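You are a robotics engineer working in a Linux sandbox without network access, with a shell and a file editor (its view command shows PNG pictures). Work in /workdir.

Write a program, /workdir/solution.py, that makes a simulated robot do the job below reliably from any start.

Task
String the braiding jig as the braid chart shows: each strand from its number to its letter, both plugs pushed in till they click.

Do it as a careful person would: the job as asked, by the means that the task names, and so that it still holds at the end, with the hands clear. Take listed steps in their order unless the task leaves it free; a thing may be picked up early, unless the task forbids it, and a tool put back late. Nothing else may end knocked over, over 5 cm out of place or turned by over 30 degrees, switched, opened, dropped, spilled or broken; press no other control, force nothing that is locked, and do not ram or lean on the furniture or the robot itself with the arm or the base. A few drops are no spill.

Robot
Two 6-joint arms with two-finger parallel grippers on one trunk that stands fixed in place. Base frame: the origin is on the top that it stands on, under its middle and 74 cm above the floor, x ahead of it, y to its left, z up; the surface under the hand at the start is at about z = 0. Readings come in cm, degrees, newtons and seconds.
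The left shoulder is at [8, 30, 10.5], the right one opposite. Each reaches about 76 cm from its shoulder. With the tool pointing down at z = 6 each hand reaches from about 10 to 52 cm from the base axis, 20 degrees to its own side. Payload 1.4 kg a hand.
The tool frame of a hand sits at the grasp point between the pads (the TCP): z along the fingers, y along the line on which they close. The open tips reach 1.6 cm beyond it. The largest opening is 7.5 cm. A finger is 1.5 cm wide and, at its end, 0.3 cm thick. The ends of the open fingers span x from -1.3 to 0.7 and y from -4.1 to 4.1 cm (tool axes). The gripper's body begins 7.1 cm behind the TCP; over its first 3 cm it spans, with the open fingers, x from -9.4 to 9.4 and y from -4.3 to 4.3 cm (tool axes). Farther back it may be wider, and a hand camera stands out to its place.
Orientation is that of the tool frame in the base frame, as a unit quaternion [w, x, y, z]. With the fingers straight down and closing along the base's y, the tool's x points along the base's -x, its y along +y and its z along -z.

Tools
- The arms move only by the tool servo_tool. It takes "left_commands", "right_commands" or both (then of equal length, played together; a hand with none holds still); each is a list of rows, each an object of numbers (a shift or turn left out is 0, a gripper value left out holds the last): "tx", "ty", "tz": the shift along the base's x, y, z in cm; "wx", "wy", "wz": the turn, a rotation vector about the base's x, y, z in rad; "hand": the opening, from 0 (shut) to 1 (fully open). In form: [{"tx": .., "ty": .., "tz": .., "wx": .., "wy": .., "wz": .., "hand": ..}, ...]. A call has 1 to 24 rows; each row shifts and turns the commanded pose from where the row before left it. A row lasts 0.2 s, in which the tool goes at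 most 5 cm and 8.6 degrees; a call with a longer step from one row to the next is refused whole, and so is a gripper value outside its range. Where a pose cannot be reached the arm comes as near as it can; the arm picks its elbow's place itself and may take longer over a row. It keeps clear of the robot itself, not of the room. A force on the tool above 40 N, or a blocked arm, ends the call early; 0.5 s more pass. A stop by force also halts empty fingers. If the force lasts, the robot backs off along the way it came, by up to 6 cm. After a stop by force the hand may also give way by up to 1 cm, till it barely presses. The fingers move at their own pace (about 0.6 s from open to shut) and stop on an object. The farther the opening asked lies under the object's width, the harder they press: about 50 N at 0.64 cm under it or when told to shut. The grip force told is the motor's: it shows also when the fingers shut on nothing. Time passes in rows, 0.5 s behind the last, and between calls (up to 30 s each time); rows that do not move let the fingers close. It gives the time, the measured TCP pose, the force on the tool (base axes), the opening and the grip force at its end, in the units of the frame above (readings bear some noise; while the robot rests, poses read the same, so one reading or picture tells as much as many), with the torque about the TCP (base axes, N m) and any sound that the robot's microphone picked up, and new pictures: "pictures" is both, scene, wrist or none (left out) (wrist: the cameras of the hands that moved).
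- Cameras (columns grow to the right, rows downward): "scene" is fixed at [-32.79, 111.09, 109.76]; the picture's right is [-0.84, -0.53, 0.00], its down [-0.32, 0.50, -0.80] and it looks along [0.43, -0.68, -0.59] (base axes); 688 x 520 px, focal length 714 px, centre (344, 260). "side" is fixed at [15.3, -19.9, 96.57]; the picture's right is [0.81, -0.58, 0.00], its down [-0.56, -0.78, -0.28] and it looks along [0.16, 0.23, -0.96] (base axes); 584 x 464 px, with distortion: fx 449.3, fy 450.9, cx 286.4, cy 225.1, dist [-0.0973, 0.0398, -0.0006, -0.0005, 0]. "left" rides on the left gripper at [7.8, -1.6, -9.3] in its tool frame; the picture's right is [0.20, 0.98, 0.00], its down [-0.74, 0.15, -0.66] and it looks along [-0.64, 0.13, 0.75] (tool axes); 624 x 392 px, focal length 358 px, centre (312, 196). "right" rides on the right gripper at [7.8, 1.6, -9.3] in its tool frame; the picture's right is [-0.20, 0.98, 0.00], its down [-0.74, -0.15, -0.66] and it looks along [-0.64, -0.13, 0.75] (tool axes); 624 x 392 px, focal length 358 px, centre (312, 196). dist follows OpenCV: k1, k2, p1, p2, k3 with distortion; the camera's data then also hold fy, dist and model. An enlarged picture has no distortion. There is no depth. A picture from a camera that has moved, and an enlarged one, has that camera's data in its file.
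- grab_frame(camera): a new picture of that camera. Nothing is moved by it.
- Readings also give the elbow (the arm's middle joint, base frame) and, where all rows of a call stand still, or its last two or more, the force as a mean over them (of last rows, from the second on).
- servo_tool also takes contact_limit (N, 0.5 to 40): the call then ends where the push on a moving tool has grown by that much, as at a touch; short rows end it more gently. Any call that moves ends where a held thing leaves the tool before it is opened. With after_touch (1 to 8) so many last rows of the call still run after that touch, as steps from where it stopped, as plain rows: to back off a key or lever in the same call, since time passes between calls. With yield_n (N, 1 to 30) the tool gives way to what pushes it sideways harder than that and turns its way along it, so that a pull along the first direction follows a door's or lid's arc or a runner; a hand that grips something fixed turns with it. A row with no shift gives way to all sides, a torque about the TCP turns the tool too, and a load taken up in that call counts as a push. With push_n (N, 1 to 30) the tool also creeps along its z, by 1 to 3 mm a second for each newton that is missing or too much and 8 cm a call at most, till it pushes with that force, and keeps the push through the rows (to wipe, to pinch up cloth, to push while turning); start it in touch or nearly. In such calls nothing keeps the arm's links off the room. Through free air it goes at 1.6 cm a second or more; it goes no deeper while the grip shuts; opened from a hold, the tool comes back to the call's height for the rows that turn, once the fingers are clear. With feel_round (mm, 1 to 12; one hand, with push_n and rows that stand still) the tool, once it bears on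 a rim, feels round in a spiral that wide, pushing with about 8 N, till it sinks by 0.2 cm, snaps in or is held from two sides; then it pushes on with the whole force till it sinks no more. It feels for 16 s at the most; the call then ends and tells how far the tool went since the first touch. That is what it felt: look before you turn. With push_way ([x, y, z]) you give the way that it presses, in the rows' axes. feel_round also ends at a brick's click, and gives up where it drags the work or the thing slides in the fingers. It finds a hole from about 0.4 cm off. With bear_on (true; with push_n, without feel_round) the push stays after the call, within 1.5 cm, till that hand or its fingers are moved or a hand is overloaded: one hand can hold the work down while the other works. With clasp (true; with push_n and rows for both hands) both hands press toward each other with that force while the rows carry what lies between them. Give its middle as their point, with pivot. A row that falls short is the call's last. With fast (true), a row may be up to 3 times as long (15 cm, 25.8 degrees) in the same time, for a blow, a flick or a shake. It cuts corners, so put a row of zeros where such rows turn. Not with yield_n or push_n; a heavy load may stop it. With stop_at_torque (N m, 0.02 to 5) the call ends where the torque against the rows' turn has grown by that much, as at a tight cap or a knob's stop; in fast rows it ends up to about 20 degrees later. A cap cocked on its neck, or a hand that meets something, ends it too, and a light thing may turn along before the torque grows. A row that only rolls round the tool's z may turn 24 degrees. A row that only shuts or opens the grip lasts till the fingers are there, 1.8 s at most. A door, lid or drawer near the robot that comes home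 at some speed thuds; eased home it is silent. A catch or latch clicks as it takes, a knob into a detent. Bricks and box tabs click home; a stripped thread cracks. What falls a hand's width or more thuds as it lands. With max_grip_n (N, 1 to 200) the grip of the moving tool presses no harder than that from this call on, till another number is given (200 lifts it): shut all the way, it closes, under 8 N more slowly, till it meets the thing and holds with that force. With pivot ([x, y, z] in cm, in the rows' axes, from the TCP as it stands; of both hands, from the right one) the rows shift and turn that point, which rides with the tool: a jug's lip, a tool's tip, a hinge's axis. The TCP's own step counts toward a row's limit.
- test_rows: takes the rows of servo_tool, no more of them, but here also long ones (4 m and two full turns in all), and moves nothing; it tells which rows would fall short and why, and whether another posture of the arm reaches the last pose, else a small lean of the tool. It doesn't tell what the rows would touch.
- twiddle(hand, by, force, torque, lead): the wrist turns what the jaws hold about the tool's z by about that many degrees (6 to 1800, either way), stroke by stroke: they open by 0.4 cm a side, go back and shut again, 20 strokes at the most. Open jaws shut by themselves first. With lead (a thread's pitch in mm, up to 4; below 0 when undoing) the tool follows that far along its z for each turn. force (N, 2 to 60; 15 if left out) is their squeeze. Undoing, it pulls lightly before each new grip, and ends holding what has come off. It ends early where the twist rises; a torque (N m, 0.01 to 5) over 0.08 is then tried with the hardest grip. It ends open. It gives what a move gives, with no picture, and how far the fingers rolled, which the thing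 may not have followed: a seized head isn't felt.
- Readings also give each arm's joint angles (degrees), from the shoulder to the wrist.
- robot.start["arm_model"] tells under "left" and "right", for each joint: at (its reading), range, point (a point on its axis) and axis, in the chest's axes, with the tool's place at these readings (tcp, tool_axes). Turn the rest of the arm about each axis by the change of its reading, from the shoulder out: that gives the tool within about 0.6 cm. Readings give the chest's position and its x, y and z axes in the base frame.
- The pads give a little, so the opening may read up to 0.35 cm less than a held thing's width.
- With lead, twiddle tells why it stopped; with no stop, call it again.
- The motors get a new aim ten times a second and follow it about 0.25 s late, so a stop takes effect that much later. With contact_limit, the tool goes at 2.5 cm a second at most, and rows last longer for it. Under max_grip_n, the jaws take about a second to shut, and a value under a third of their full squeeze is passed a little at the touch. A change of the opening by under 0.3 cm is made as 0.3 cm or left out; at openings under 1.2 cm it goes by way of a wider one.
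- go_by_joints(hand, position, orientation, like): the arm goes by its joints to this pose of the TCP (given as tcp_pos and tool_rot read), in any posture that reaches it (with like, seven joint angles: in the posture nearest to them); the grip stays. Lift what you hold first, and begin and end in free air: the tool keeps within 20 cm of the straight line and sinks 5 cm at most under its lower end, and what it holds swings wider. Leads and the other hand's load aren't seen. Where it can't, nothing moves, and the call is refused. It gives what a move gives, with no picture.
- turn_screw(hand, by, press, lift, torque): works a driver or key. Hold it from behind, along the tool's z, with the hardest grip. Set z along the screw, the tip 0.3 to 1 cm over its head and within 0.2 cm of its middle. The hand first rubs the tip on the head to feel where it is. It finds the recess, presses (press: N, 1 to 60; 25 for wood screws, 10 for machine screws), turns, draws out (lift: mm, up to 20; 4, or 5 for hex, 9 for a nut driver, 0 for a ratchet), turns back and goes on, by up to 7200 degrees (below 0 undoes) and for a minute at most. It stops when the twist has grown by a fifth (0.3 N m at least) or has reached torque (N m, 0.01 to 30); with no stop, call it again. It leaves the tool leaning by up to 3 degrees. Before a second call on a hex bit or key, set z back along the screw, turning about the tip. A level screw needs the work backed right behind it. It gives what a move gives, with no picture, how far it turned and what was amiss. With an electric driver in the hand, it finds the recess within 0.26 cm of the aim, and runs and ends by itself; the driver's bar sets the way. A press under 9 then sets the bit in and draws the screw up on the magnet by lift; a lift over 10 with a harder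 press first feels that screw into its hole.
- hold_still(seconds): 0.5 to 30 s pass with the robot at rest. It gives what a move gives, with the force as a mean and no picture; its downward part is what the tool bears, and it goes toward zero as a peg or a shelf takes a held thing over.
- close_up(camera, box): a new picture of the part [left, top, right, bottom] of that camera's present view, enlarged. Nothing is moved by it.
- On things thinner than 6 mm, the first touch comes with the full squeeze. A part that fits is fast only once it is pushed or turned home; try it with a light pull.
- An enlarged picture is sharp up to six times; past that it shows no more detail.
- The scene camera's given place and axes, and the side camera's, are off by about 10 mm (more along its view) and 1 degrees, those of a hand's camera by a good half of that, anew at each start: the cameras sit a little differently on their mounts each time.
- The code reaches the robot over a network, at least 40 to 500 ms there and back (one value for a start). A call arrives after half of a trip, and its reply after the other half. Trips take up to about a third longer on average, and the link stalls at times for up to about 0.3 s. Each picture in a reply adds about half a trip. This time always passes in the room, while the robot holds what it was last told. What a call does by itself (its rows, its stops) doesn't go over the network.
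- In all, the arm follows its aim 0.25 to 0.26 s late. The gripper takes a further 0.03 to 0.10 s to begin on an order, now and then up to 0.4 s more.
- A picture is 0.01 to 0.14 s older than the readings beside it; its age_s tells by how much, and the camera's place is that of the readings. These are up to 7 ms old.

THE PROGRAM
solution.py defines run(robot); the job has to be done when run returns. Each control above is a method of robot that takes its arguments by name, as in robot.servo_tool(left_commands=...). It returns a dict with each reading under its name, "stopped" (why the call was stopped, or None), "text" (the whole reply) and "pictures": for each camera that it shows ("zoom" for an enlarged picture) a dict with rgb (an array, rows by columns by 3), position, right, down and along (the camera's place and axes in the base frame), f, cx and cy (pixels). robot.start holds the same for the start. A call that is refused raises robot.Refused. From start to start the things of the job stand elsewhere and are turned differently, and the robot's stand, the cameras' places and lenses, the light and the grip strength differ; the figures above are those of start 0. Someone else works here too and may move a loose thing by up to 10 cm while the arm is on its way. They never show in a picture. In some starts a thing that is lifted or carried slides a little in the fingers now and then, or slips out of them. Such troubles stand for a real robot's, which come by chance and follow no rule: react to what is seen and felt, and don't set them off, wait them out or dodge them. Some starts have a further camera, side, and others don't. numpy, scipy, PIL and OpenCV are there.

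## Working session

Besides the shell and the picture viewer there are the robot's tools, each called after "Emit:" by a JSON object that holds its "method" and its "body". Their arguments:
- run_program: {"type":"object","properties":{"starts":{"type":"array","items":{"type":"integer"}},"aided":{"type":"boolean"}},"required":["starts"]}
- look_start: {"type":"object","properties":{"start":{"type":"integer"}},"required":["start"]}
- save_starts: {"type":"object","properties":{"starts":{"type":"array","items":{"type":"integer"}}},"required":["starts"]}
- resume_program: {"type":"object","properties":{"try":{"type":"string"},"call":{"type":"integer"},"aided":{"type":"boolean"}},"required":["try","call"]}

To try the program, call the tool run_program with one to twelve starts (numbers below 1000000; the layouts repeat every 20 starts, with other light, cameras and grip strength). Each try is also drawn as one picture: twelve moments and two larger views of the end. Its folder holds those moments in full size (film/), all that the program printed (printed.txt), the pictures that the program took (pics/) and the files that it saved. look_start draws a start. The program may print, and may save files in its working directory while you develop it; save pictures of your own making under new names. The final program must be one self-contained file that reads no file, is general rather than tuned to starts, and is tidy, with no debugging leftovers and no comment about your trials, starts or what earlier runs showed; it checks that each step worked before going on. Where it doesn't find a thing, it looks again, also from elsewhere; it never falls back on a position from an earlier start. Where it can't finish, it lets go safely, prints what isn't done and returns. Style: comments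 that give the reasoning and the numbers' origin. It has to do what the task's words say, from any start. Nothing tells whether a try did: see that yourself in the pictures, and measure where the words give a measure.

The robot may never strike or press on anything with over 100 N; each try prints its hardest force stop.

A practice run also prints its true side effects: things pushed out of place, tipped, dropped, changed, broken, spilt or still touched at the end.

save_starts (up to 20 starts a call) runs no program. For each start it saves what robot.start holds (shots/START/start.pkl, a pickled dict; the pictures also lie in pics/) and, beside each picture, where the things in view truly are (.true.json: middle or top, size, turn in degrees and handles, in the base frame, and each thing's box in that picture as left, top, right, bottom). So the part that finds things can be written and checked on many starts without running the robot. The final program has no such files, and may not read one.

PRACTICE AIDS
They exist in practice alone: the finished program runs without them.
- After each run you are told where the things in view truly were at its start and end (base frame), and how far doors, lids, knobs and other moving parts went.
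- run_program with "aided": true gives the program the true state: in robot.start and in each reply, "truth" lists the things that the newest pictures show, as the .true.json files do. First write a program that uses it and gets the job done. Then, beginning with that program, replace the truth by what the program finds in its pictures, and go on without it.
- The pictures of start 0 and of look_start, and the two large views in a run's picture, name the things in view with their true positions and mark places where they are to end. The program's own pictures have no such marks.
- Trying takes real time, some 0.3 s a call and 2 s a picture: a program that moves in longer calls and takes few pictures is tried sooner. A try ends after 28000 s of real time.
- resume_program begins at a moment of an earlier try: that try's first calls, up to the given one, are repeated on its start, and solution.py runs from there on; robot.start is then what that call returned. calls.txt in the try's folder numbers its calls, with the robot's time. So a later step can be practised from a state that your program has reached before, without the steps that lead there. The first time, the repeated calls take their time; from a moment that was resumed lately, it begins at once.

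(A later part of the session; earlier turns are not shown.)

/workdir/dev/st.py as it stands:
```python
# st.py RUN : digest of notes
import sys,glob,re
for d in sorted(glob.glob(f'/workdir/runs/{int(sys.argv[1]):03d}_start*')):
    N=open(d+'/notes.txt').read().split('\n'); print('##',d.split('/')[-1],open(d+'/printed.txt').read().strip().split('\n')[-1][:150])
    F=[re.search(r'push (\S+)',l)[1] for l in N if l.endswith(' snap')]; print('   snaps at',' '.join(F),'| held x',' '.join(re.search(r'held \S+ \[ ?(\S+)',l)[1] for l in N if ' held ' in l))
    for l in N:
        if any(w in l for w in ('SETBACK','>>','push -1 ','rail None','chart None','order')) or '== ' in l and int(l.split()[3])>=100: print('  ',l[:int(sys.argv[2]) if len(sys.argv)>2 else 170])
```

```bash
cd /workdir/dev; wc -l p*.py x_dev.py st.py; cat p1_geom.py p2_arm.py
```

```text
   76 p1_geom.py
  125 p2_arm.py
  372 p3_vision.py
   96 p4_body.py
  433 p5_job.py
   10 pv.py
   30 x_dev.py
    7 st.py
 1149 total
import itertools
from contextlib import suppress

import cv2
import numpy as np
from scipy import ndimage
from scipy.optimize import least_squares
from scipy.spatial.transform import Rotation

UP = np.array([0.0, 0.0, 1.0])


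# ---------------------------------------------------------------- geometry

def rot(v):
    """Rotation matrix of a rotation vector (rad)."""
    return cv2.Rodrigues(np.asarray(v, float))[0]


def rotvec(R):
    return Rotation.from_matrix(R).as_rotvec()


def unit(v):
    return v / np.linalg.norm(v)


def heading(deg):
    """Level unit vector at that angle from the base's x."""
    return np.array([np.cos(np.radians(deg)), np.sin(np.radians(deg)), 0.0])


def azimuth(v):
    return np.degrees(np.arctan2(v[1], v[0]))


def tool(view, pitch=0.0, roll=0.0):
    """Tool orientation, fingers about down, its camera looking towards azimuth `view`.

    pitch > 0 swings the fingertips the way the camera looks, roll > 0 to the left of that.
    A plug is held along the tool's x, so roll only turns it about its own axis.
    """
    view, pitch, roll = np.radians([view, pitch, roll])
    return rot([0, 0, view]) @ rot([roll, 0, 0]) @ rot([0, -pitch, 0]) @ np.diag([-1.0, 1.0, -1.0])


class View:
    """A picture with its pinhole camera; R holds the right, down and along axes as columns."""

    def __init__(self, pic):
        self.rgb = pic["rgb"]
        self.pos = np.array(pic["position"], float)
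        self.R = Rotation.from_matrix(np.column_stack([pic["right"], pic["down"], pic["along"]])).as_matrix()
        self.f = pic["f"]
        self.centre = np.array([pic["cx"], pic["cy"]]) - 0.5   # array indices name a pixel's middle

    def project(self, points):
        p = (np.asarray(points) - self.pos) @ self.R
        return self.centre + self.f * p[..., :2] / np.maximum(p[..., 2:], 1e-3)

    def rays(self, pixels):
        d = (np.asarray(pixels, float) - self.centre) / self.f
        return np.concatenate([d, np.ones_like(d[..., :1])], -1) @ self.R.T

    def on_plane(self, pixels, z):
        d = self.rays(pixels)
        return self.pos + d * ((z - self.pos[2]) / np.minimum(d[..., 2:], -1e-3))

    def inside(self, pixels, border=0):
        return np.all((pixels >= border) & (pixels <= np.array(self.rgb.shape[1::-1]) - 1 - border), -1)

    def sample(self, image, points):
        """The image's values where a grid of points shows (0 outside the picture)."""
        p = self.project(points).astype(np.float32)
        return cv2.remap(image, p[..., 0], p[..., 1], cv2.INTER_LINEAR)


# ---------------------------------------------------------------- the arms

# Both from the readings of slow moves and pushes: how far friction keeps each joint behind its
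# command, and how stiffly the motors hold it (N m a rad).
JOINT_LAG = np.radians([0.3, 0.8, 0.55, 0.5, 0.45, 0.5])
JOINT_STIFFNESS = np.array([80.0, 80.0, 80.0, 10.0, 10.0, 10.0])


class Arm:
    """One arm: its kinematics and its latest readings."""

    def __init__(self, start, name):
        self.name = name
        self.side = 1 if name == "left" else -1
        model = start["arm_model"][name]
        chest, axes = np.array(start["chest position"]), np.array(start["chest axes"]).T
        self.real = [i for i, (lo, hi) in enumerate(model["range"]) if hi > lo]   # one entry is a dummy
        self.home = np.radians(model["at"])[self.real]
        self.limits = np.radians(model["range"])[self.real]
        self.points = np.array(model["point"])[self.real] @ axes.T + chest
        self.axes = np.array([unit(axes @ model["axis"][i]) for i in self.real])
        self.tcp = axes @ model["tcp"] + chest
        self.tool_axes = Rotation.from_matrix(axes @ np.array(model["tool_axes"]).T).as_matrix()
        self.lead = np.zeros(6)   # by how much the command runs ahead of each joint
        self.read(start)

    def read(self, reply):
        if self.name + "_tcp_pos" in reply:
            w, x, y, z = reply[self.name + "_tool_rot"]
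            self.p = np.array(reply[self.name + "_tcp_pos"], float)
            self.R = Rotation.from_quat([x, y, z, w]).as_matrix()
            self.q = np.radians(reply[self.name + "_joint angles"])[self.real]
            self.width = reply[self.name + "_gripper_width"]
            self.force = np.array(reply[self.name + "_ft_force"])

    def in_hand(self, plug):
        return plug.moved(self.R.T, -self.R.T @ self.p)

    def in_room(self, plug):
        return plug.moved(self.R, self.p)

    def mirrored(self, x, y, z, view, pitch, roll):
        """A pose written for the left arm, as it is for this one."""
        return np.array([x, self.side * y, z], float), tool(self.side * view, pitch, self.side * roll)

    def forward(self, q):
        """TCP, tool orientation, and each joint's point and axis at the angles q."""
        R, t, points, axes = np.eye(3), np.zeros(3), [], []
        for point, axis, turn in zip(self.points, self.axes, q - self.home):
            points.append(R @ point + t)
            axes.append(R @ axis)
            step = rot(axis * turn)
            t = t + R @ (point - step @ point)
            R = R @ step
        return R @ self.tcp + t, R @ self.tool_axes, np.array(points), np.array(axes)

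    def jacobian(self, q, offset=np.zeros(3)):
        """Shift (cm) of the TCP plus offset, and turn of the tool, for a rad of each joint."""
        p, _, points, axes = self.forward(q)
        return np.vstack([np.cross(axes, p + offset - points).T, axes.T])

    def solve(self, p, R):
        """Joint angles for a pose and their least distance from a limit (degrees; below 0: out of reach)."""
        # Seed: the start posture, swung towards the target and rolled to its view.
        q = self.home.copy()
        bearing = azimuth(p - self.points[0])
        q[0] = np.radians(bearing) * np.sign(self.axes[0][2])
        q[5] = np.radians((azimuth(np.cross(R[:, 1], UP)) - bearing + 180) % 360 - 180) * np.sign(self.axes[5][2])
        for _ in range(30):
            p0, R0, points, axes = self.forward(q)
            error = np.r_[p - p0, 20 * cv2.Rodrigues(R @ R0.T)[0].ravel()]   # 20 cm: about the hand's length
            if np.abs(error).max() < 0.02:
                return q, np.degrees(np.minimum(q - self.limits[:, 0], self.limits[:, 1] - q).min())
            J = np.vstack([np.cross(axes, p0 - points).T, 20 * axes.T])
            step = np.linalg.solve(J.T @ J + np.eye(6), J.T @ error)
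            q = q + step * min(1.0, 0.5 / np.abs(step).max())
        return q, -90.0

    def leaning(self, p, R):
        """R, leant outward as little as needed to reach p: high up or far out the wrist cannot point down."""
        across = np.cross(unit((p - self.points[0]) * [1, 1, 0]), UP)
        choices = [rot(across * np.radians(lean)) @ R for lean in range(0, 80, 5)]
        return next((choice for choice in choices if self.solve(p, choice)[1] > 4), R)

    def take_up(self, path):
        """The row that takes up the joints' lag for a path, so that the tool ends where the path does."""
        (p0, R0), (p1, R1) = path(0.9), path(1.0)
        J = self.jacobian(self.solve(p1, R1)[0])
        turns = np.linalg.solve(J, 10 * np.r_[p1 - p0, rotvec(R1 @ R0.T)])
        lead = np.where(np.abs(turns) > 0.002, JOINT_LAG * np.sign(turns), self.lead)
        change = J @ lead - self.jacobian(self.q) @ self.lead
        self.lead = lead
        return row(change[:3], change[3:])

    def line(self, p, R):
        """Straight path from the present pose, as a function of 0..1."""
        p0, R0, turn = self.p, self.R, rotvec(R @ self.R.T)
        return lambda s: (p0 + s * (p - p0), rot(s * turn) @ R0)

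    def joint_path(self, q0, q1):
        return lambda s: self.forward(q0 + s * (q1 - q0))[:2]

    def swing(self, p, R):
        """Path that is straight in the joints, so it stays inside their limits all the way."""
        path = self.joint_path(self.q, self.solve(p, R)[0])
        slip = self.p - path(0)[0]   # the model and the readings differ by a few mm
        return lambda s: (path(s)[0] + (1 - s) * slip, path(s)[1])


def row(shift=(0, 0, 0), turn=(0, 0, 0), **more):
    return dict(zip(("tx", "ty", "tz", "wx", "wy", "wz"), map(float, [*shift, *turn])), **more)


def rows_along(path, count):
    poses = [path(s) for s in np.linspace(0, 1, count + 1)]
    return [row(p1 - p0, rotvec(R1 @ R0.T)) for (p0, R0), (p1, R1) in zip(poses, poses[1:])]


def rows_needed(path, step):
    """Rows for a path at `step` cm a row; a row's turn stays under the servo's 8.6 degrees."""
    rows = np.array([list(r.values()) for r in rows_along(path, 12)])
    shift, turn = np.linalg.norm(rows[:, :3], axis=1).max(), np.linalg.norm(rows[:, 3:], axis=1).max()
    return max(1, int(np.ceil(12 * max(shift / step, turn / min(0.135, 0.07 * step)))))
```

```bash
cd /workdir/dev; cat p4_body.py; cat x_dev.py; cat st.py; cat mk.sh
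```

```text
# ---------------------------------------------------------------- moving and looking

class Setback(Exception):
    """A step did not work. The job then lets go, looks afresh and tries again."""


TRAVEL_Z = 12.5   # the fingertips then pass 6 cm over the rails


class Body:
    """The robot's two arms and their cameras."""

    def __init__(self, robot):
        self.robot = robot
        self.arms = [Arm(robot.start, "left"), Arm(robot.start, "right")]
        self.shifts = {arm: [] for arm in self.arms}   # measurements of each camera's true place
        self.pictures, self.taken_at = {}, {}
        self.keep_pictures(robot.start)

    def other(self, arm):
        return self.arms[arm is self.arms[0]]

    def keep_pictures(self, reply):
        for arm in self.arms:
            if arm.name in reply.get("pictures", {}):
                self.pictures[arm], self.taken_at[arm] = reply["pictures"][arm.name], (arm.p, arm.R)
                shift = camera_shift(View(self.pictures[arm]), arm) if arm.width > 7 else None
                if shift is not None:
                    self.shifts[arm].append(shift)

    def view(self, arm, picture=None):
        """The hand's latest picture (or the one given), with the camera put in its true place."""
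        view = View(picture or self.pictures[arm])
        if self.shifts[arm]:
            view.pos += view.R @ np.median(self.shifts[arm], axis=0)
        return view

    def enlarged(self, arm, point, half):
        """An enlarged picture of `half` cm either side of a point (tool frame)."""
        view, (p, R) = self.view(arm), self.taken_at[arm]
        size = np.array(view.rgb.shape[1::-1])
        reach = min(half * view.f / np.linalg.norm(p + R @ point - view.pos) / size[0], 0.5) * size
        middle = np.clip(view.project(p + R @ point), reach, size - reach)
        box = [int(edge) for edge in np.r_[middle - reach, middle + reach]]
        return self.view(arm, self.robot.close_up(camera=arm.name, box=box)["pictures"]["zoom"])

    def servo(self, rows, look=False, **options):
        """Play rows ({arm: list}), 24 to a call."""
        count = len(next(iter(rows.values())))
        for first in range(0, count, 24):
            pictures = {"pictures": "wrist"} if look and first + 24 >= count else {}
            reply = self.robot.servo_tool(**{arm.name + "_commands": r[first:first + 24] for arm, r in rows.items()},
                                          **options, **pictures)
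            for arm in self.arms:
                arm.read(reply)
            self.keep_pictures(reply)
            if reply["stopped"] or "out of reach" in reply["text"]:   # the command is set back to the tool
                for arm in rows:
                    arm.lead = np.zeros(6)
                break
        return reply

    def follow(self, paths, step=3.0, hand=None, look=False):
        """Go along paths ({arm: path}) through free air, `step` cm a row."""
        count = max(rows_needed(path, step) for path in paths.values())
        grip = {} if hand is None else {"hand": hand}
        rows = {arm: [{**arm.take_up(path), **grip}, *rows_along(path, count), row()] for arm, path in paths.items()}
        reply = self.servo(rows, look)
        for arm, path in paths.items():
            note("  ", arm.name[0], "to", path(1.0)[0], "err", arm.p - path(1.0)[0], np.degrees(rotvec(arm.R @ path(1.0)[1].T)), level=2)  #DBG
            if reply["stopped"] or np.linalg.norm(arm.p - path(1.0)[0]) > 3:
                raise Setback(f"the {arm.name} hand did not get there: {reply['stopped'] or 'out of reach'}")

    def line(self, arm, p, R, **options):
        self.follow({arm: arm.line(p, R)}, **options)

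    def swing(self, arm, p, R, **options):
        self.follow({arm: arm.swing(p, R)}, **options)

    def rise(self, arm, **options):
        """Up to the height for travel: the first part along the fingers, which may stand round something."""
        if arm.p[2] < TRAVEL_Z - 4:
            p = arm.p - 3.5 * arm.R[:, 2]
            self.line(arm, p, arm.leaning(p, arm.R), step=1.2, **options)
        if arm.p[2] < TRAVEL_Z - 2:
            p = np.r_[arm.p[:2], TRAVEL_Z]
            self.line(arm, p, arm.leaning(p, arm.R), step=2.0, **options)

    def park(self, arm):
        """Out of the other hand's way, with the hand's long side along x."""
        p, R = arm.mirrored(27, 30, 14, 0, 10, 0)
        if np.linalg.norm(arm.p - p) > 2:
            self.rise(arm)
            self.swing(arm, p, R, hand=1.0)


import pickle, traceback
np.set_printoptions(precision=2, suppress=True, linewidth=200, legacy='1.25')
NOTES = []; VERBOSE = 0; LOG = []
def note(*a, level=1):
    s = ' '.join(str(x) for x in a).replace('array', '')
    NOTES.append(f'[{len(LOG)}] ' + s)
    if level <= VERBOSE: print(s)
class Logged:
    def __init__(s, robot):
        s.robot = robot; s.start = robot.start; s.Refused = robot.Refused; LOG.append(('start', 'start', {}, robot.start))
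    def __getattr__(s, name):
        def f(**k):
            o = getattr(s.robot, name)(**k); LOG.append(('', name, k, o))
            ex = [l for l in o['text'].split('\n') if not l.startswith(('left_', 'right_', 'chest', 'clock', 'left joints', 'right joints', 'heard: snap', 'stopped in row')) and name == 'servo_tool']
            if ex: note('   >>', ex)
            return o
        return f
def snap(job, tag):
    if not SNAP: return
    o = job.robot.grab_frame(camera='scene')
    note('snap', tag, [a.p for a in job.arms], [(t['name'][0], t['centre'], round(t['yaw']), round(t['tilt'])) for t in o.get('truth', []) if 'cord plug' in t['name']])
SNAP = False
_run = run
def run(robot):
    try: _run(robot)
    except Exception: print(traceback.format_exc()[-700:])
    finally:
        pickle.dump(LOG, open('log.pkl', 'wb')); open('notes.txt', 'w').write('\n'.join(NOTES) + '\n')
# st.py RUN : digest of notes
import sys,glob,re
for d in sorted(glob.glob(f'/workdir/runs/{int(sys.argv[1]):03d}_start*')):
    N=open(d+'/notes.txt').read().split('\n'); print('##',d.split('/')[-1],open(d+'/printed.txt').read().strip().split('\n')[-1][:150])
    F=[re.search(r'push (\S+)',l)[1] for l in N if l.endswith(' snap')]; print('   snaps at',' '.join(F),'| held x',' '.join(re.search(r'held \S+ \[ ?(\S+)',l)[1] for l in N if ' held ' in l))
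    for l in N:
        if any(w in l for w in ('SETBACK','>>','push -1 ','rail None','chart None','order')) or '== ' in l and int(l.split()[3])>=100: print('  ',l[:int(sys.argv[2]) if len(sys.argv)>2 else 170])
cd /workdir/dev; cat p1_geom.py p2_arm.py p3_vision.py p4_body.py p5_job.py > lib0.py; cat lib0.py x_dev.py > ../solution.py; python -m pyflakes ../solution.py 2>/dev/null
```

```bash
cd /workdir/dev; cat p5_job.py
```

```text
# ---------------------------------------------------------------- the job

# The jig and the strands (cm), measured in pictures.
RAIL_GAP = 22.6          # between the rails' inner faces
RAIL_END = 8.5           # half of a rail's length
BOARD = (9.2, 13.8)      # half of the board's length and width
BOARD_TOP = 1.3
TETHER = 23.0            # from a socket to the face of the strand's other plug, with the cord still slack

GRIP_BACK = 1.55         # the fingers hold a plug this far behind its face, so they stay 0.8 cm off the rail
GRIP_DEPTH = 0.95        # the TCP over a plug's axis when the fingertips touch what it lies on
NARROW = 0.35            # an opening of 2.6 cm: round a plug, but clear of its neighbours
MAST = np.array([1.5, -2.0, 0.0])   # the camera mast on the trunk, at the height of a hanging plug

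# Poses (x, y, z, view, pitch, roll; left arm) from which a hand's camera sees its half of the table.
SURVEY = [(26, 21, 16, -25, 20, 0), (22, 20, 13, -45, -10, 0), (30, 18, 15, -95, 10, 20),
          (27, 19, 14, -122, 27, 9), (31, 22, 13, -125, -10, 0), (27, 28, 13, -134, -9, -4)]
# The same from the table under the jig's middle: on the ground before the jig, on the board, on the own rail.
FRONT_VIEW = (-14, 9, 14, -90, 0, 0)
BOARD_VIEW = (-2, 6, 14, -90, 0, 18)
RAIL_VIEW = (-2, 11, 12.5, -90, -8, 15)


class Grasp:
    """A way to take a plug. Upright: the pin points to the camera's side, as plugging in needs it."""

    def __init__(self, arm, upright, pitch, roll):
        self.arm, self.upright, self.pitch, self.roll = arm, upright, pitch, roll

    def pose(self, plug, height=0.0):
        R = tool(azimuth(-plug.axis if self.upright else plug.axis), self.pitch, self.roll)
        return plug.at(-GRIP_BACK) - GRIP_DEPTH * R[:, 2] + height * UP, R

    def suits(self, plug):
        """Within the joints' limits, and with the hand's camera clear of the arm's base and of the mast."""
        p, R = self.pose(plug)
        camera = p + R @ [5, 0, -12]
        return (all(np.linalg.norm((camera - post)[:2]) > room for post, room in ((self.arm.points[0], 10.5), (MAST, 8)))
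                and all(self.arm.solve(*self.pose(plug, height))[1] > 3 for height in (0, 3)))


def grasps(plug, arm, upright):
    """The grasps of that kind that suit a plug, the straightest first."""
    leans = ((0, 0), (-15, 0), (0, 12), (0, -12), (15, 0), (-30, 0), (-15, 12), (-15, -12), (15, 12), (15, -12), (30, 0))
    # Leant towards the pin, the fingers would meet the rail before the plug is home.
    choices = (Grasp(arm, upright, pitch, roll) for pitch, roll in leans if pitch <= 0 or not upright)
    return (grasp for grasp in choices if grasp.suits(plug))


class Job(Body):
    def __init__(self, robot):
        super().__init__(robot)
        self.rails = {}        # arm: the rail on its side, as its own camera places it
        self.chart = {}        # colour: {arm: socket}
        self.seated = set()    # (colour, arm)
        self.seen = {}         # colour: [(loose plug, its distance from the camera)]
        self.holding = None    # the grasp, while a plug is in the fingers

    # ---- finding the jig and reading the chart

    def middle(self):
        """The table under the jig's middle."""
        return np.mean([rail.origin - [0, rail.side * RAIL_GAP / 2, 0] for rail in self.rails.values()], 0) * [1, 1, 0]

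    def look_around(self):
        """Both hands look over their halves of the table, pose by pose."""
        for arm in self.arms:
            self.rise(arm)
            if abs(arm.p[1]) < 16:
                self.park(arm)
        for pose in SURVEY:
            self.follow({arm: arm.swing(*arm.mirrored(*pose)) for arm in self.arms}, hand=1.0, look=True)
            yield from self.arms

    def look_from(self, arm, pose, origin):
        self.park(self.other(arm))
        self.rise(arm)
        p, R = arm.mirrored(*pose)
        self.swing(arm, p + origin, arm.leaning(p + origin, R), hand=1.0, look=True)
        return self.view(arm)

    def find_jig(self, views):
        def look_for_rail(arm, view, middle, slack):
            rail = find_rail(view, Rail(arm.side, middle + [0, arm.side * RAIL_GAP / 2, SOCKET_Z]), slack)
            if rail is not None:
                self.rails[arm] = rail
            return rail is not None

        ahead = np.array([34.0, 0.0, 0.0])   # amid the ground that both hands reach
        for arm in self.arms:
            any(look_for_rail(arm, view, ahead, 8) for owner, view in views if owner is arm)
        for shift, arm in itertools.product(([0, 0, 0], [4, 5, 0], [4, -5, 0], [-5, 4, 0], [-5, -4, 0]), self.arms):
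            if not self.rails:
                look_for_rail(arm, self.look_from(arm, RAIL_VIEW, ahead + shift), ahead + shift, 6)
        if not self.rails:
            raise Setback("the jig was not found")
        # Each hand looks at its rail from the posture in which it plugs in, so that its errors cancel.
        for arm in self.arms:
            middle = self.middle()
            if not any(look_for_rail(arm, self.look_from(arm, RAIL_VIEW, middle + shift), middle, 4)
                       for shift in ([0, 0, 0], [0, 3 * arm.side, 0], [-3, 0, 0], [3, -2 * arm.side, 0])):
                raise Setback(f"the rail on the {arm.name} was not found")
            note("rail", arm.name, self.rails[arm].origin)  #DBG

    def read_chart(self):
        middle = self.middle()
        for pitch, arm in itertools.product((43, 52, 34), self.arms[::-1]):
            places = read_chart(self.look_from(arm, (-6, 15, 24, -20, pitch, 0), middle), middle + CHART_CENTRE)
            note("chart", places)  #DBG
            if places:
                self.chart = {colour: dict(zip(self.arms, places[colour])) for colour in COLOURS}
                return
        raise Setback("the chart could not be read")

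    # ---- finding a plug

    def socket(self, colour, arm):
        return self.rails[arm].socket(self.chart[colour][arm])

    def plugged_by(self, colour):
        return [arm for arm in self.arms if (colour, arm) in self.seated]

    def plugs_in(self, view, colour):
        """The loose plugs of a colour that a picture shows, each with its distance from the camera."""
        middle = self.middle()

        def floor(pixels):
            points, raised = view.on_plane(pixels, PLUG_RADIUS), view.on_plane(pixels, PLUG_RADIUS + BOARD_TOP)
            on_board = np.all(np.abs(raised - middle)[:, :2] < BOARD, axis=1)
            points[on_board] = raised[on_board]
            # Not on the chart, which stands 16 cm behind the jig's middle, nor among the beads beside it.
            x, y = (points - middle)[:, :2].T
            points[(x > 15) | (np.abs(y) > 41) | (np.linalg.norm(points - view.pos, axis=1) > 50)] = np.nan
            return points

        def is_seated(plug, arm):
            off_sight = np.cross(self.socket(colour, arm) - view.pos, unit(plug.face - view.pos))
            return np.linalg.norm(off_sight) < 4 and plug.axis @ self.rails[arm].inward > 0.7

        return [(plug, np.linalg.norm(plug.face - view.pos)) for plug in find_plugs(view, colour, floor)
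                if not any(is_seated(plug, arm) for arm in self.plugged_by(colour))]

    def crowded(self, plug):
        """Whether a finger would come down on a rail or on the board's edge instead of beside the plug."""
        side = unit(np.cross(UP, plug.axis))
        fingers = [plug.at(along) + across * side for along in (-2.6, -0.9) for across in (-1.6, 1.6)]
        x, y = np.abs(fingers - self.middle())[:, :2].T
        on_rail = (x < RAIL_END) & (y > RAIL_GAP / 2)
        return np.any((x < BOARD[0]) & (y < BOARD[1]) & (on_rail | (plug.face[2] < BOARD_TOP)))

    def plugs_in_at_once(self, colour, grasp):
        return grasp.upright and (colour, grasp.arm) not in self.seated

    def best_way(self, colour):
        """The best (cost, grasp, plug) for the plugs seen, and whether all of the strand's loose ends were seen."""
        plugs, ways = [], []
        for plug, distance in sorted(self.seen[colour], key=lambda seen: seen[1]):
            if any(np.linalg.norm(plug.at(-1.5) - nearer.at(-1.5)) < 6 for nearer in plugs):
                continue
            plugs.append(plug)
            for arm, upright in itertools.product(self.arms, (True, False)):
                grasp = next(grasps(plug, arm, upright), None)
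                if grasp:
                    cost = (100 * (not self.plugs_in_at_once(colour, grasp)) + 150 * self.crowded(plug) + distance / 2
                            + np.linalg.norm(plug.face - arm.points[0]) / 2 + abs(grasp.pitch) / 3 + abs(grasp.roll))
                    ways.append((cost, grasp, plug))
        return min(ways, key=lambda way: way[0], default=None), len(plugs) + len(self.plugged_by(colour)) >= 2

    def search(self, colour):
        """Pictures in which a strand may show, the likeliest first."""
        arms = sorted(self.arms, key=lambda arm: (colour, arm) in self.seated)
        for pose in (FRONT_VIEW, BOARD_VIEW):
            for arm in arms:
                yield self.look_from(arm, pose, self.middle())
        for arm in self.look_around():
            yield self.view(arm)
        for pose in (RAIL_VIEW, (-2, 20, 13, -20, 10, 0), (2, 0, 13, -30, 15, 0), (-20, 4, 14, -120, 10, 0)):
            for arm in arms:
                yield self.look_from(arm, pose, self.middle())

    def choose(self, colour):
        """Which plug of a strand to take, and how."""
        way, whole = self.best_way(colour)
        pictures = self.search(colour)
        while way is None or way[0] >= 100 and not whole:
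            view = next(pictures, None)
            if view is None:
                break
            self.seen[colour] += self.plugs_in(view, colour)
            way, whole = self.best_way(colour)
        if way is None:
            raise Setback(f"no {colour} plug was found within reach")
        note("==", colour, round(way[0]), way[1].arm.name, way[1].upright, way[1].pitch, way[1].roll, way[2].face, way[2].face - self.middle(), round(azimuth(way[2].axis)))  #DBG
        return way[1:]

    # ---- taking, carrying and laying down

    def reaches(self, arm, p, R):
        """The robot's own word on whether the hand gets to a pose; it knows its body better."""
        reply = self.robot.test_rows(**{arm.name + "_commands": [row(p - arm.p, rotvec(R @ arm.R.T))]})
        note("test", reply["text"][:200])  #DBG
        return "short by" not in reply["text"]

    def lower(self, arm, p, R):
        """Down to a pose in steps of about 2 mm, or till the fingertips touch."""
        path = arm.line(p, R)
        steps = int(np.clip(np.linalg.norm(p - arm.p) / 0.25, 2, 23))
        return self.servo({arm: [arm.take_up(path), *rows_along(path, steps)]}, contact_limit=6)["stopped"]

    def pick(self, colour, grasp, plug):
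        """Close in on a plug, looking again at each height, and grip it. Returns its pose in the hand."""
        arm = grasp.arm
        self.park(self.other(arm))
        self.rise(arm)
        p, R = grasp.pose(plug, 9)
        self.swing(arm, p, arm.leaning(p, R), hand=1.0, look=True)
        self.seen[colour] = self.plugs_in(self.view(arm), colour)
        note("first look", [(q.face - plug.face, round(azimuth(q.axis) - azimuth(plug.axis))) for q, _ in self.seen[colour]])  #DBG
        same = [now for now, _ in self.seen[colour] if np.linalg.norm(now.face - plug.face) < 6 and now.axis @ plug.axis > 0.7]
        if not same:
            raise Setback(f"the {colour} plug is not where it was seen")
        plug, self.seen[colour] = same[0], []
        grasp = next((g for g in grasps(plug, arm, grasp.upright) if self.reaches(arm, *g.pose(plug))), None)
        if grasp is None:
            raise Setback(f"the {colour} plug is out of reach")
        for height in (3, 1.8):
            self.line(arm, *grasp.pose(plug, height), step=1.5, hand=NARROW)
            plug, share = fit_plug(self.enlarged(arm, arm.in_hand(plug).at(-1), 5), colour, plug, loose=0.7)
            note("hover", height, round(share, 2), arm.in_hand(plug).face, arm.in_hand(plug).axis, plug.face)  #DBG
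            if share < 0.5:
                raise Setback(f"the {colour} plug is no longer under the hand")
        touched = self.lower(arm, *grasp.pose(plug, -0.2))
        held = arm.in_hand(plug)
        note("touch", bool(touched), held.face, held.axis, held.at(-GRIP_BACK), arm.force)  #DBG
        self.servo({arm: [row(hand=0.0)]})
        note("width", arm.width)  #DBG
        if not 1.0 < arm.width < 1.4:   # a plug reads 1.17; a cord beside it would add 0.3
            raise Setback(f"the fingers did not close on the {colour} plug alone")
        self.holding = grasp
        self.rise(arm)
        self.check_grip(arm)
        return Plug(held.face * [1, 0, 1], held.axis * [1, 0, 1])

    def check_grip(self, arm):
        if arm.width < 0.9:
            raise Setback("a plug slipped out of the fingers")

    def carry(self, arm, path, **options):
        self.follow({arm: path}, **options)
        self.check_grip(arm)

    def lay_tail(self, colour, arm, held):
        """Lift the whole strand and set its free end down before the jig, where the other hand can take it."""
        outward = (arm.p - arm.points[0]) * [1, 1, 0]
        p = arm.points[0] * [1, 1, 0] + unit(outward) * np.clip(np.linalg.norm(outward), 20, 30) + 29 * UP
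        self.carry(arm, arm.swing(p, arm.leaning(p, tool(azimuth(outward)))), step=2.0)
        # The stiff cord hangs its free plug 9 cm beyond the hand and 23 cm below it. Landed a little too
        # far from the socket, the plug is then drawn straight, and stops short of the board.
        socket = self.socket(colour, arm) * [1, 1, 0]
        for angle in range(158 - 8 * self.chart[colour][arm], 90, -4):
            way = heading(-arm.side * angle)
            if np.linalg.norm(socket + 28 * way - MAST) > 9:
                break
        level = tool(-arm.side * min(angle, 142), np.degrees(np.arcsin(-held.axis[2])))
        p = socket + 19 * way + 31 * UP
        self.carry(arm, arm.swing(p, arm.leaning(p, level)), step=1.5)
        p = p - 11 * UP
        self.carry(arm, arm.line(p, arm.leaning(p, level)), step=1.5)

    def lay_down(self, colour):
        """Lay the held plug on the free ground before the jig, turned so that it can be taken upright."""
        grasp, middle = self.holding, self.middle()
        arm, takers = grasp.arm, [arm for arm in self.arms if (colour, arm) not in self.seated]
        spot, anchor = middle + [-15, 0, 0], arm.p
        for other in self.plugged_by(colour):
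            anchor = self.socket(colour, other)
            spot = (anchor + TETHER * unit(middle + [-17, -3 * other.side, 0] - anchor)) * [1, 1, 0]
        choices = [Plug(spot + PLUG_RADIUS * UP, heading(azimuth(spot - anchor) + turn)) for turn in sorted(range(-120, 121, 15), key=abs)]
        plug = next((plug for plug in choices if grasp.suits(plug) and any(any(grasps(plug, taker, True)) for taker in takers)), None)
        if plug is None:
            raise Setback(f"there is no place to lay the {colour} plug")
        self.rise(arm)
        p, R = grasp.pose(plug, 8)
        self.carry(arm, arm.swing(p, arm.leaning(p, R)), step=1.5)
        self.carry(arm, arm.line(*grasp.pose(plug, 2)), step=1.0)
        self.lower(arm, *grasp.pose(plug, -0.5))
        self.release(arm)
        self.seen[colour] = [(plug, 20.0)]

    def release(self, arm):
        self.servo({arm: [row(hand=NARROW)]})
        self.holding = None
        self.rise(arm)

    # ---- plugging in

    def measure_held(self, colour, arm, held):
        """The plug's pose in the hand, from an enlarged picture of its front: it may have slid."""
        plug, share = fit_plug(self.enlarged(arm, held.face, 2.4), colour, arm.in_room(held), loose=0.7, length=0.8)
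        held = arm.in_hand(plug)
        note("held", round(share, 2), held.face, held.axis)  #DBG
        if share < 0.5 or abs(held.face[1]) > 0.4 or not -0.3 < held.axis[2] < 0.75 or held.face @ held.axis < 0.9:
            raise Setback(f"the {colour} plug sits badly in the fingers")
        return held

    def aimed(self, colour, arm, held, gap, offset):
        """The pose that puts the pin `gap` cm before its socket, plus an offset, along the socket's axis."""
        inward = self.rails[arm].inward
        for roll in (15, 22, 30):   # the hand leans back, off the chart, and the more the farther it has to reach
            R = tool(azimuth(-inward), np.degrees(np.arcsin(-held.axis[2])), arm.side * roll)
            R = rot(np.cross(R @ held.axis, inward)) @ R
            p = self.socket(colour, arm) - R @ held.at(PIN_LENGTH)
            if arm.solve(p + 4.5 * UP, R)[1] > 4:
                break
        return p - gap * inward + offset, R

    def track_rail(self, arm, slack):
        rail = find_rail(self.view(arm), self.rails[arm], slack)
        note("rail", None if rail is None else (DEBUG["marks"], rail.origin, np.degrees(rotvec(rail.R))))  #DBG
        self.rails[arm] = rail or self.rails[arm]

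    def press(self, arm, held, travel, forces):
        """Move the plug by `travel` cm along its socket, with each of the forces in turn. True at its click.

        The joints are soft springs: a plain shift of the command would tilt the hand by a degree for
        each newton and jam the pin. So each joint is wound up by just its share of the force.
        """
        way, start, R = self.rails[arm].inward, arm.in_room(held), arm.R
        J = arm.jacobian(arm.q, start.face - arm.p)
        advance = np.linalg.solve(J, np.r_[travel * way, 0, 0, 0])
        command, rest = arm.q + arm.lead, arm.q + advance + JOINT_LAG * np.sign(advance)
        for force in forces:
            rest = rest + np.linalg.solve(J, np.r_[0, 0, 0, rotvec(R @ arm.R.T)])   # undo any tilt, about the plug
            aim = rest + J[:3].T @ (force * way) / 100 / JOINT_STIFFNESS
            reply = self.servo({arm: rows_along(arm.joint_path(command, aim), 5) + [row()] * 2})
            command, clicked = aim, "snap" in reply.get("heard", "")
            note("  push", force, arm.in_room(held).face - start.face, np.degrees(rotvec(arm.R @ R.T)), reply.get(arm.name + "_mean force"), reply.get("heard"))  #DBG
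            if reply["stopped"] or "out of reach" in reply["text"]:   # the robot has unwound the command itself
                return clicked
            if clicked or travel < 0 and (arm.in_room(held).face - start.face) @ way < 0.8 * travel:
                break
        reply = self.servo({arm: rows_along(arm.joint_path(command, arm.q), 6)})   # unwind, or the hand would spring
        arm.lead = np.zeros(6)
        return clicked or "snap" in reply.get("heard", "")

    def plug_in(self, colour, arm, held):
        def go(gap, offset, **options):
            self.carry(arm, arm.line(*self.aimed(colour, arm, held, gap, np.array(offset))), **options)

        # First over the rail, and nearer its middle: from there the camera sees most of the marks.
        go(-1.0, [-1 - SOCKET_X[self.chart[colour][arm]] / 2, 0, 4.5], step=1.5, look=True)
        self.track_rail(arm, 1.8)
        go(2.0, [0, 0, 2.5], step=1.0)
        # A socket catches a pin from 0.4 cm off. Heights are the least sure, so later tries vary them.
        for height in (0, 0, 0.25, -0.25):
            go(1.8, [0, 0, height], step=0.7)
            held = self.measure_held(colour, arm, held)
            go(0.8, [0, 0, height], step=0.4, look=True)
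            self.track_rail(arm, 0.8)
            go(0.1, [0, 0, height], step=0.3)
            note(" gap", 0.1, self.rails[arm].R.T @ (arm.in_room(held).at(PIN_LENGTH) - self.socket(colour, arm)))  #DBG
            # The detent takes about 16 N; from 25 N on the plug slides in the fingers.
            if self.press(arm, held, 1.0, (6, 12, 16, 19, 22)):
                self.seated.add((colour, arm))
                self.release(arm)
                return
            self.press(arm, held, -2.0, (-1, -4, -8))
            go(2.4, [0, 0, 0], step=0.7)
        raise Setback(f"the {colour} plug did not click")

    # ---- the whole

    def advance(self, colour):
        """Take a loose plug of a strand and plug it in, or else lay it where that can be done."""
        grasp, plug = self.choose(colour)
        held = self.pick(colour, grasp, plug)
        if not self.plugs_in_at_once(colour, grasp):
            self.lay_down(colour)
            return
        if not self.plugged_by(colour):
            self.lay_tail(colour, grasp.arm, held)
        self.plug_in(colour, grasp.arm, held)

    def recover(self, colour):
        """After a setback: lay down what is still held, open the fingers and get them clear."""
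        if self.holding and self.holding.arm.width > 0.9:
            with suppress(Setback, self.robot.Refused):
                self.lay_down(colour)
        for arm in self.arms:
            with suppress(Setback, self.robot.Refused):
                if arm.width < 2:
                    self.release(arm)
                self.rise(arm)
        self.holding = None

    def prepare(self):
        """Find the jig and the strands and read the chart. Returns the order of the strands."""
        pictures = [(arm, self.pictures[arm]) for arm in self.look_around()]
        views = [(arm, self.view(arm, picture)) for arm, picture in pictures]
        self.find_jig(views)
        self.read_chart()
        self.seen = {colour: [seen for _, view in views for seen in self.plugs_in(view, colour)] for colour in COLOURS}
        # Upper strands first; else those for the far sockets, so that free ends lie on bare ground.
        covered = covered_strands([view for _, view in views])
        return sorted(COLOURS, key=lambda colour: (colour in covered, min(self.chart[colour].values())))

    def run(self):
        order = self.prepare()
        note("order", order)  #DBG
        turns = dict.fromkeys(order, 0)
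        while True:
            # A strand takes two turns. One that has had six waits till the others are out of its way.
            left = [colour for colour in order if len(self.plugged_by(colour)) < 2 and turns[colour] < 12]
            if not left:
                break
            colour = min(left, key=lambda colour: turns[colour] // 6)
            turns[colour] += 1
            try:
                self.advance(colour)
            except (Setback, self.robot.Refused) as why:
                print(f"Setback: {why}.")
                note("SETBACK", why)  #DBG
                self.recover(colour)
        for arm in self.arms:
            self.park(arm)
        print("seated", len(self.seated), turns)  #DBG


def run(robot):
    robot = Logged(robot)  #DBG
    Job(robot).run()
```

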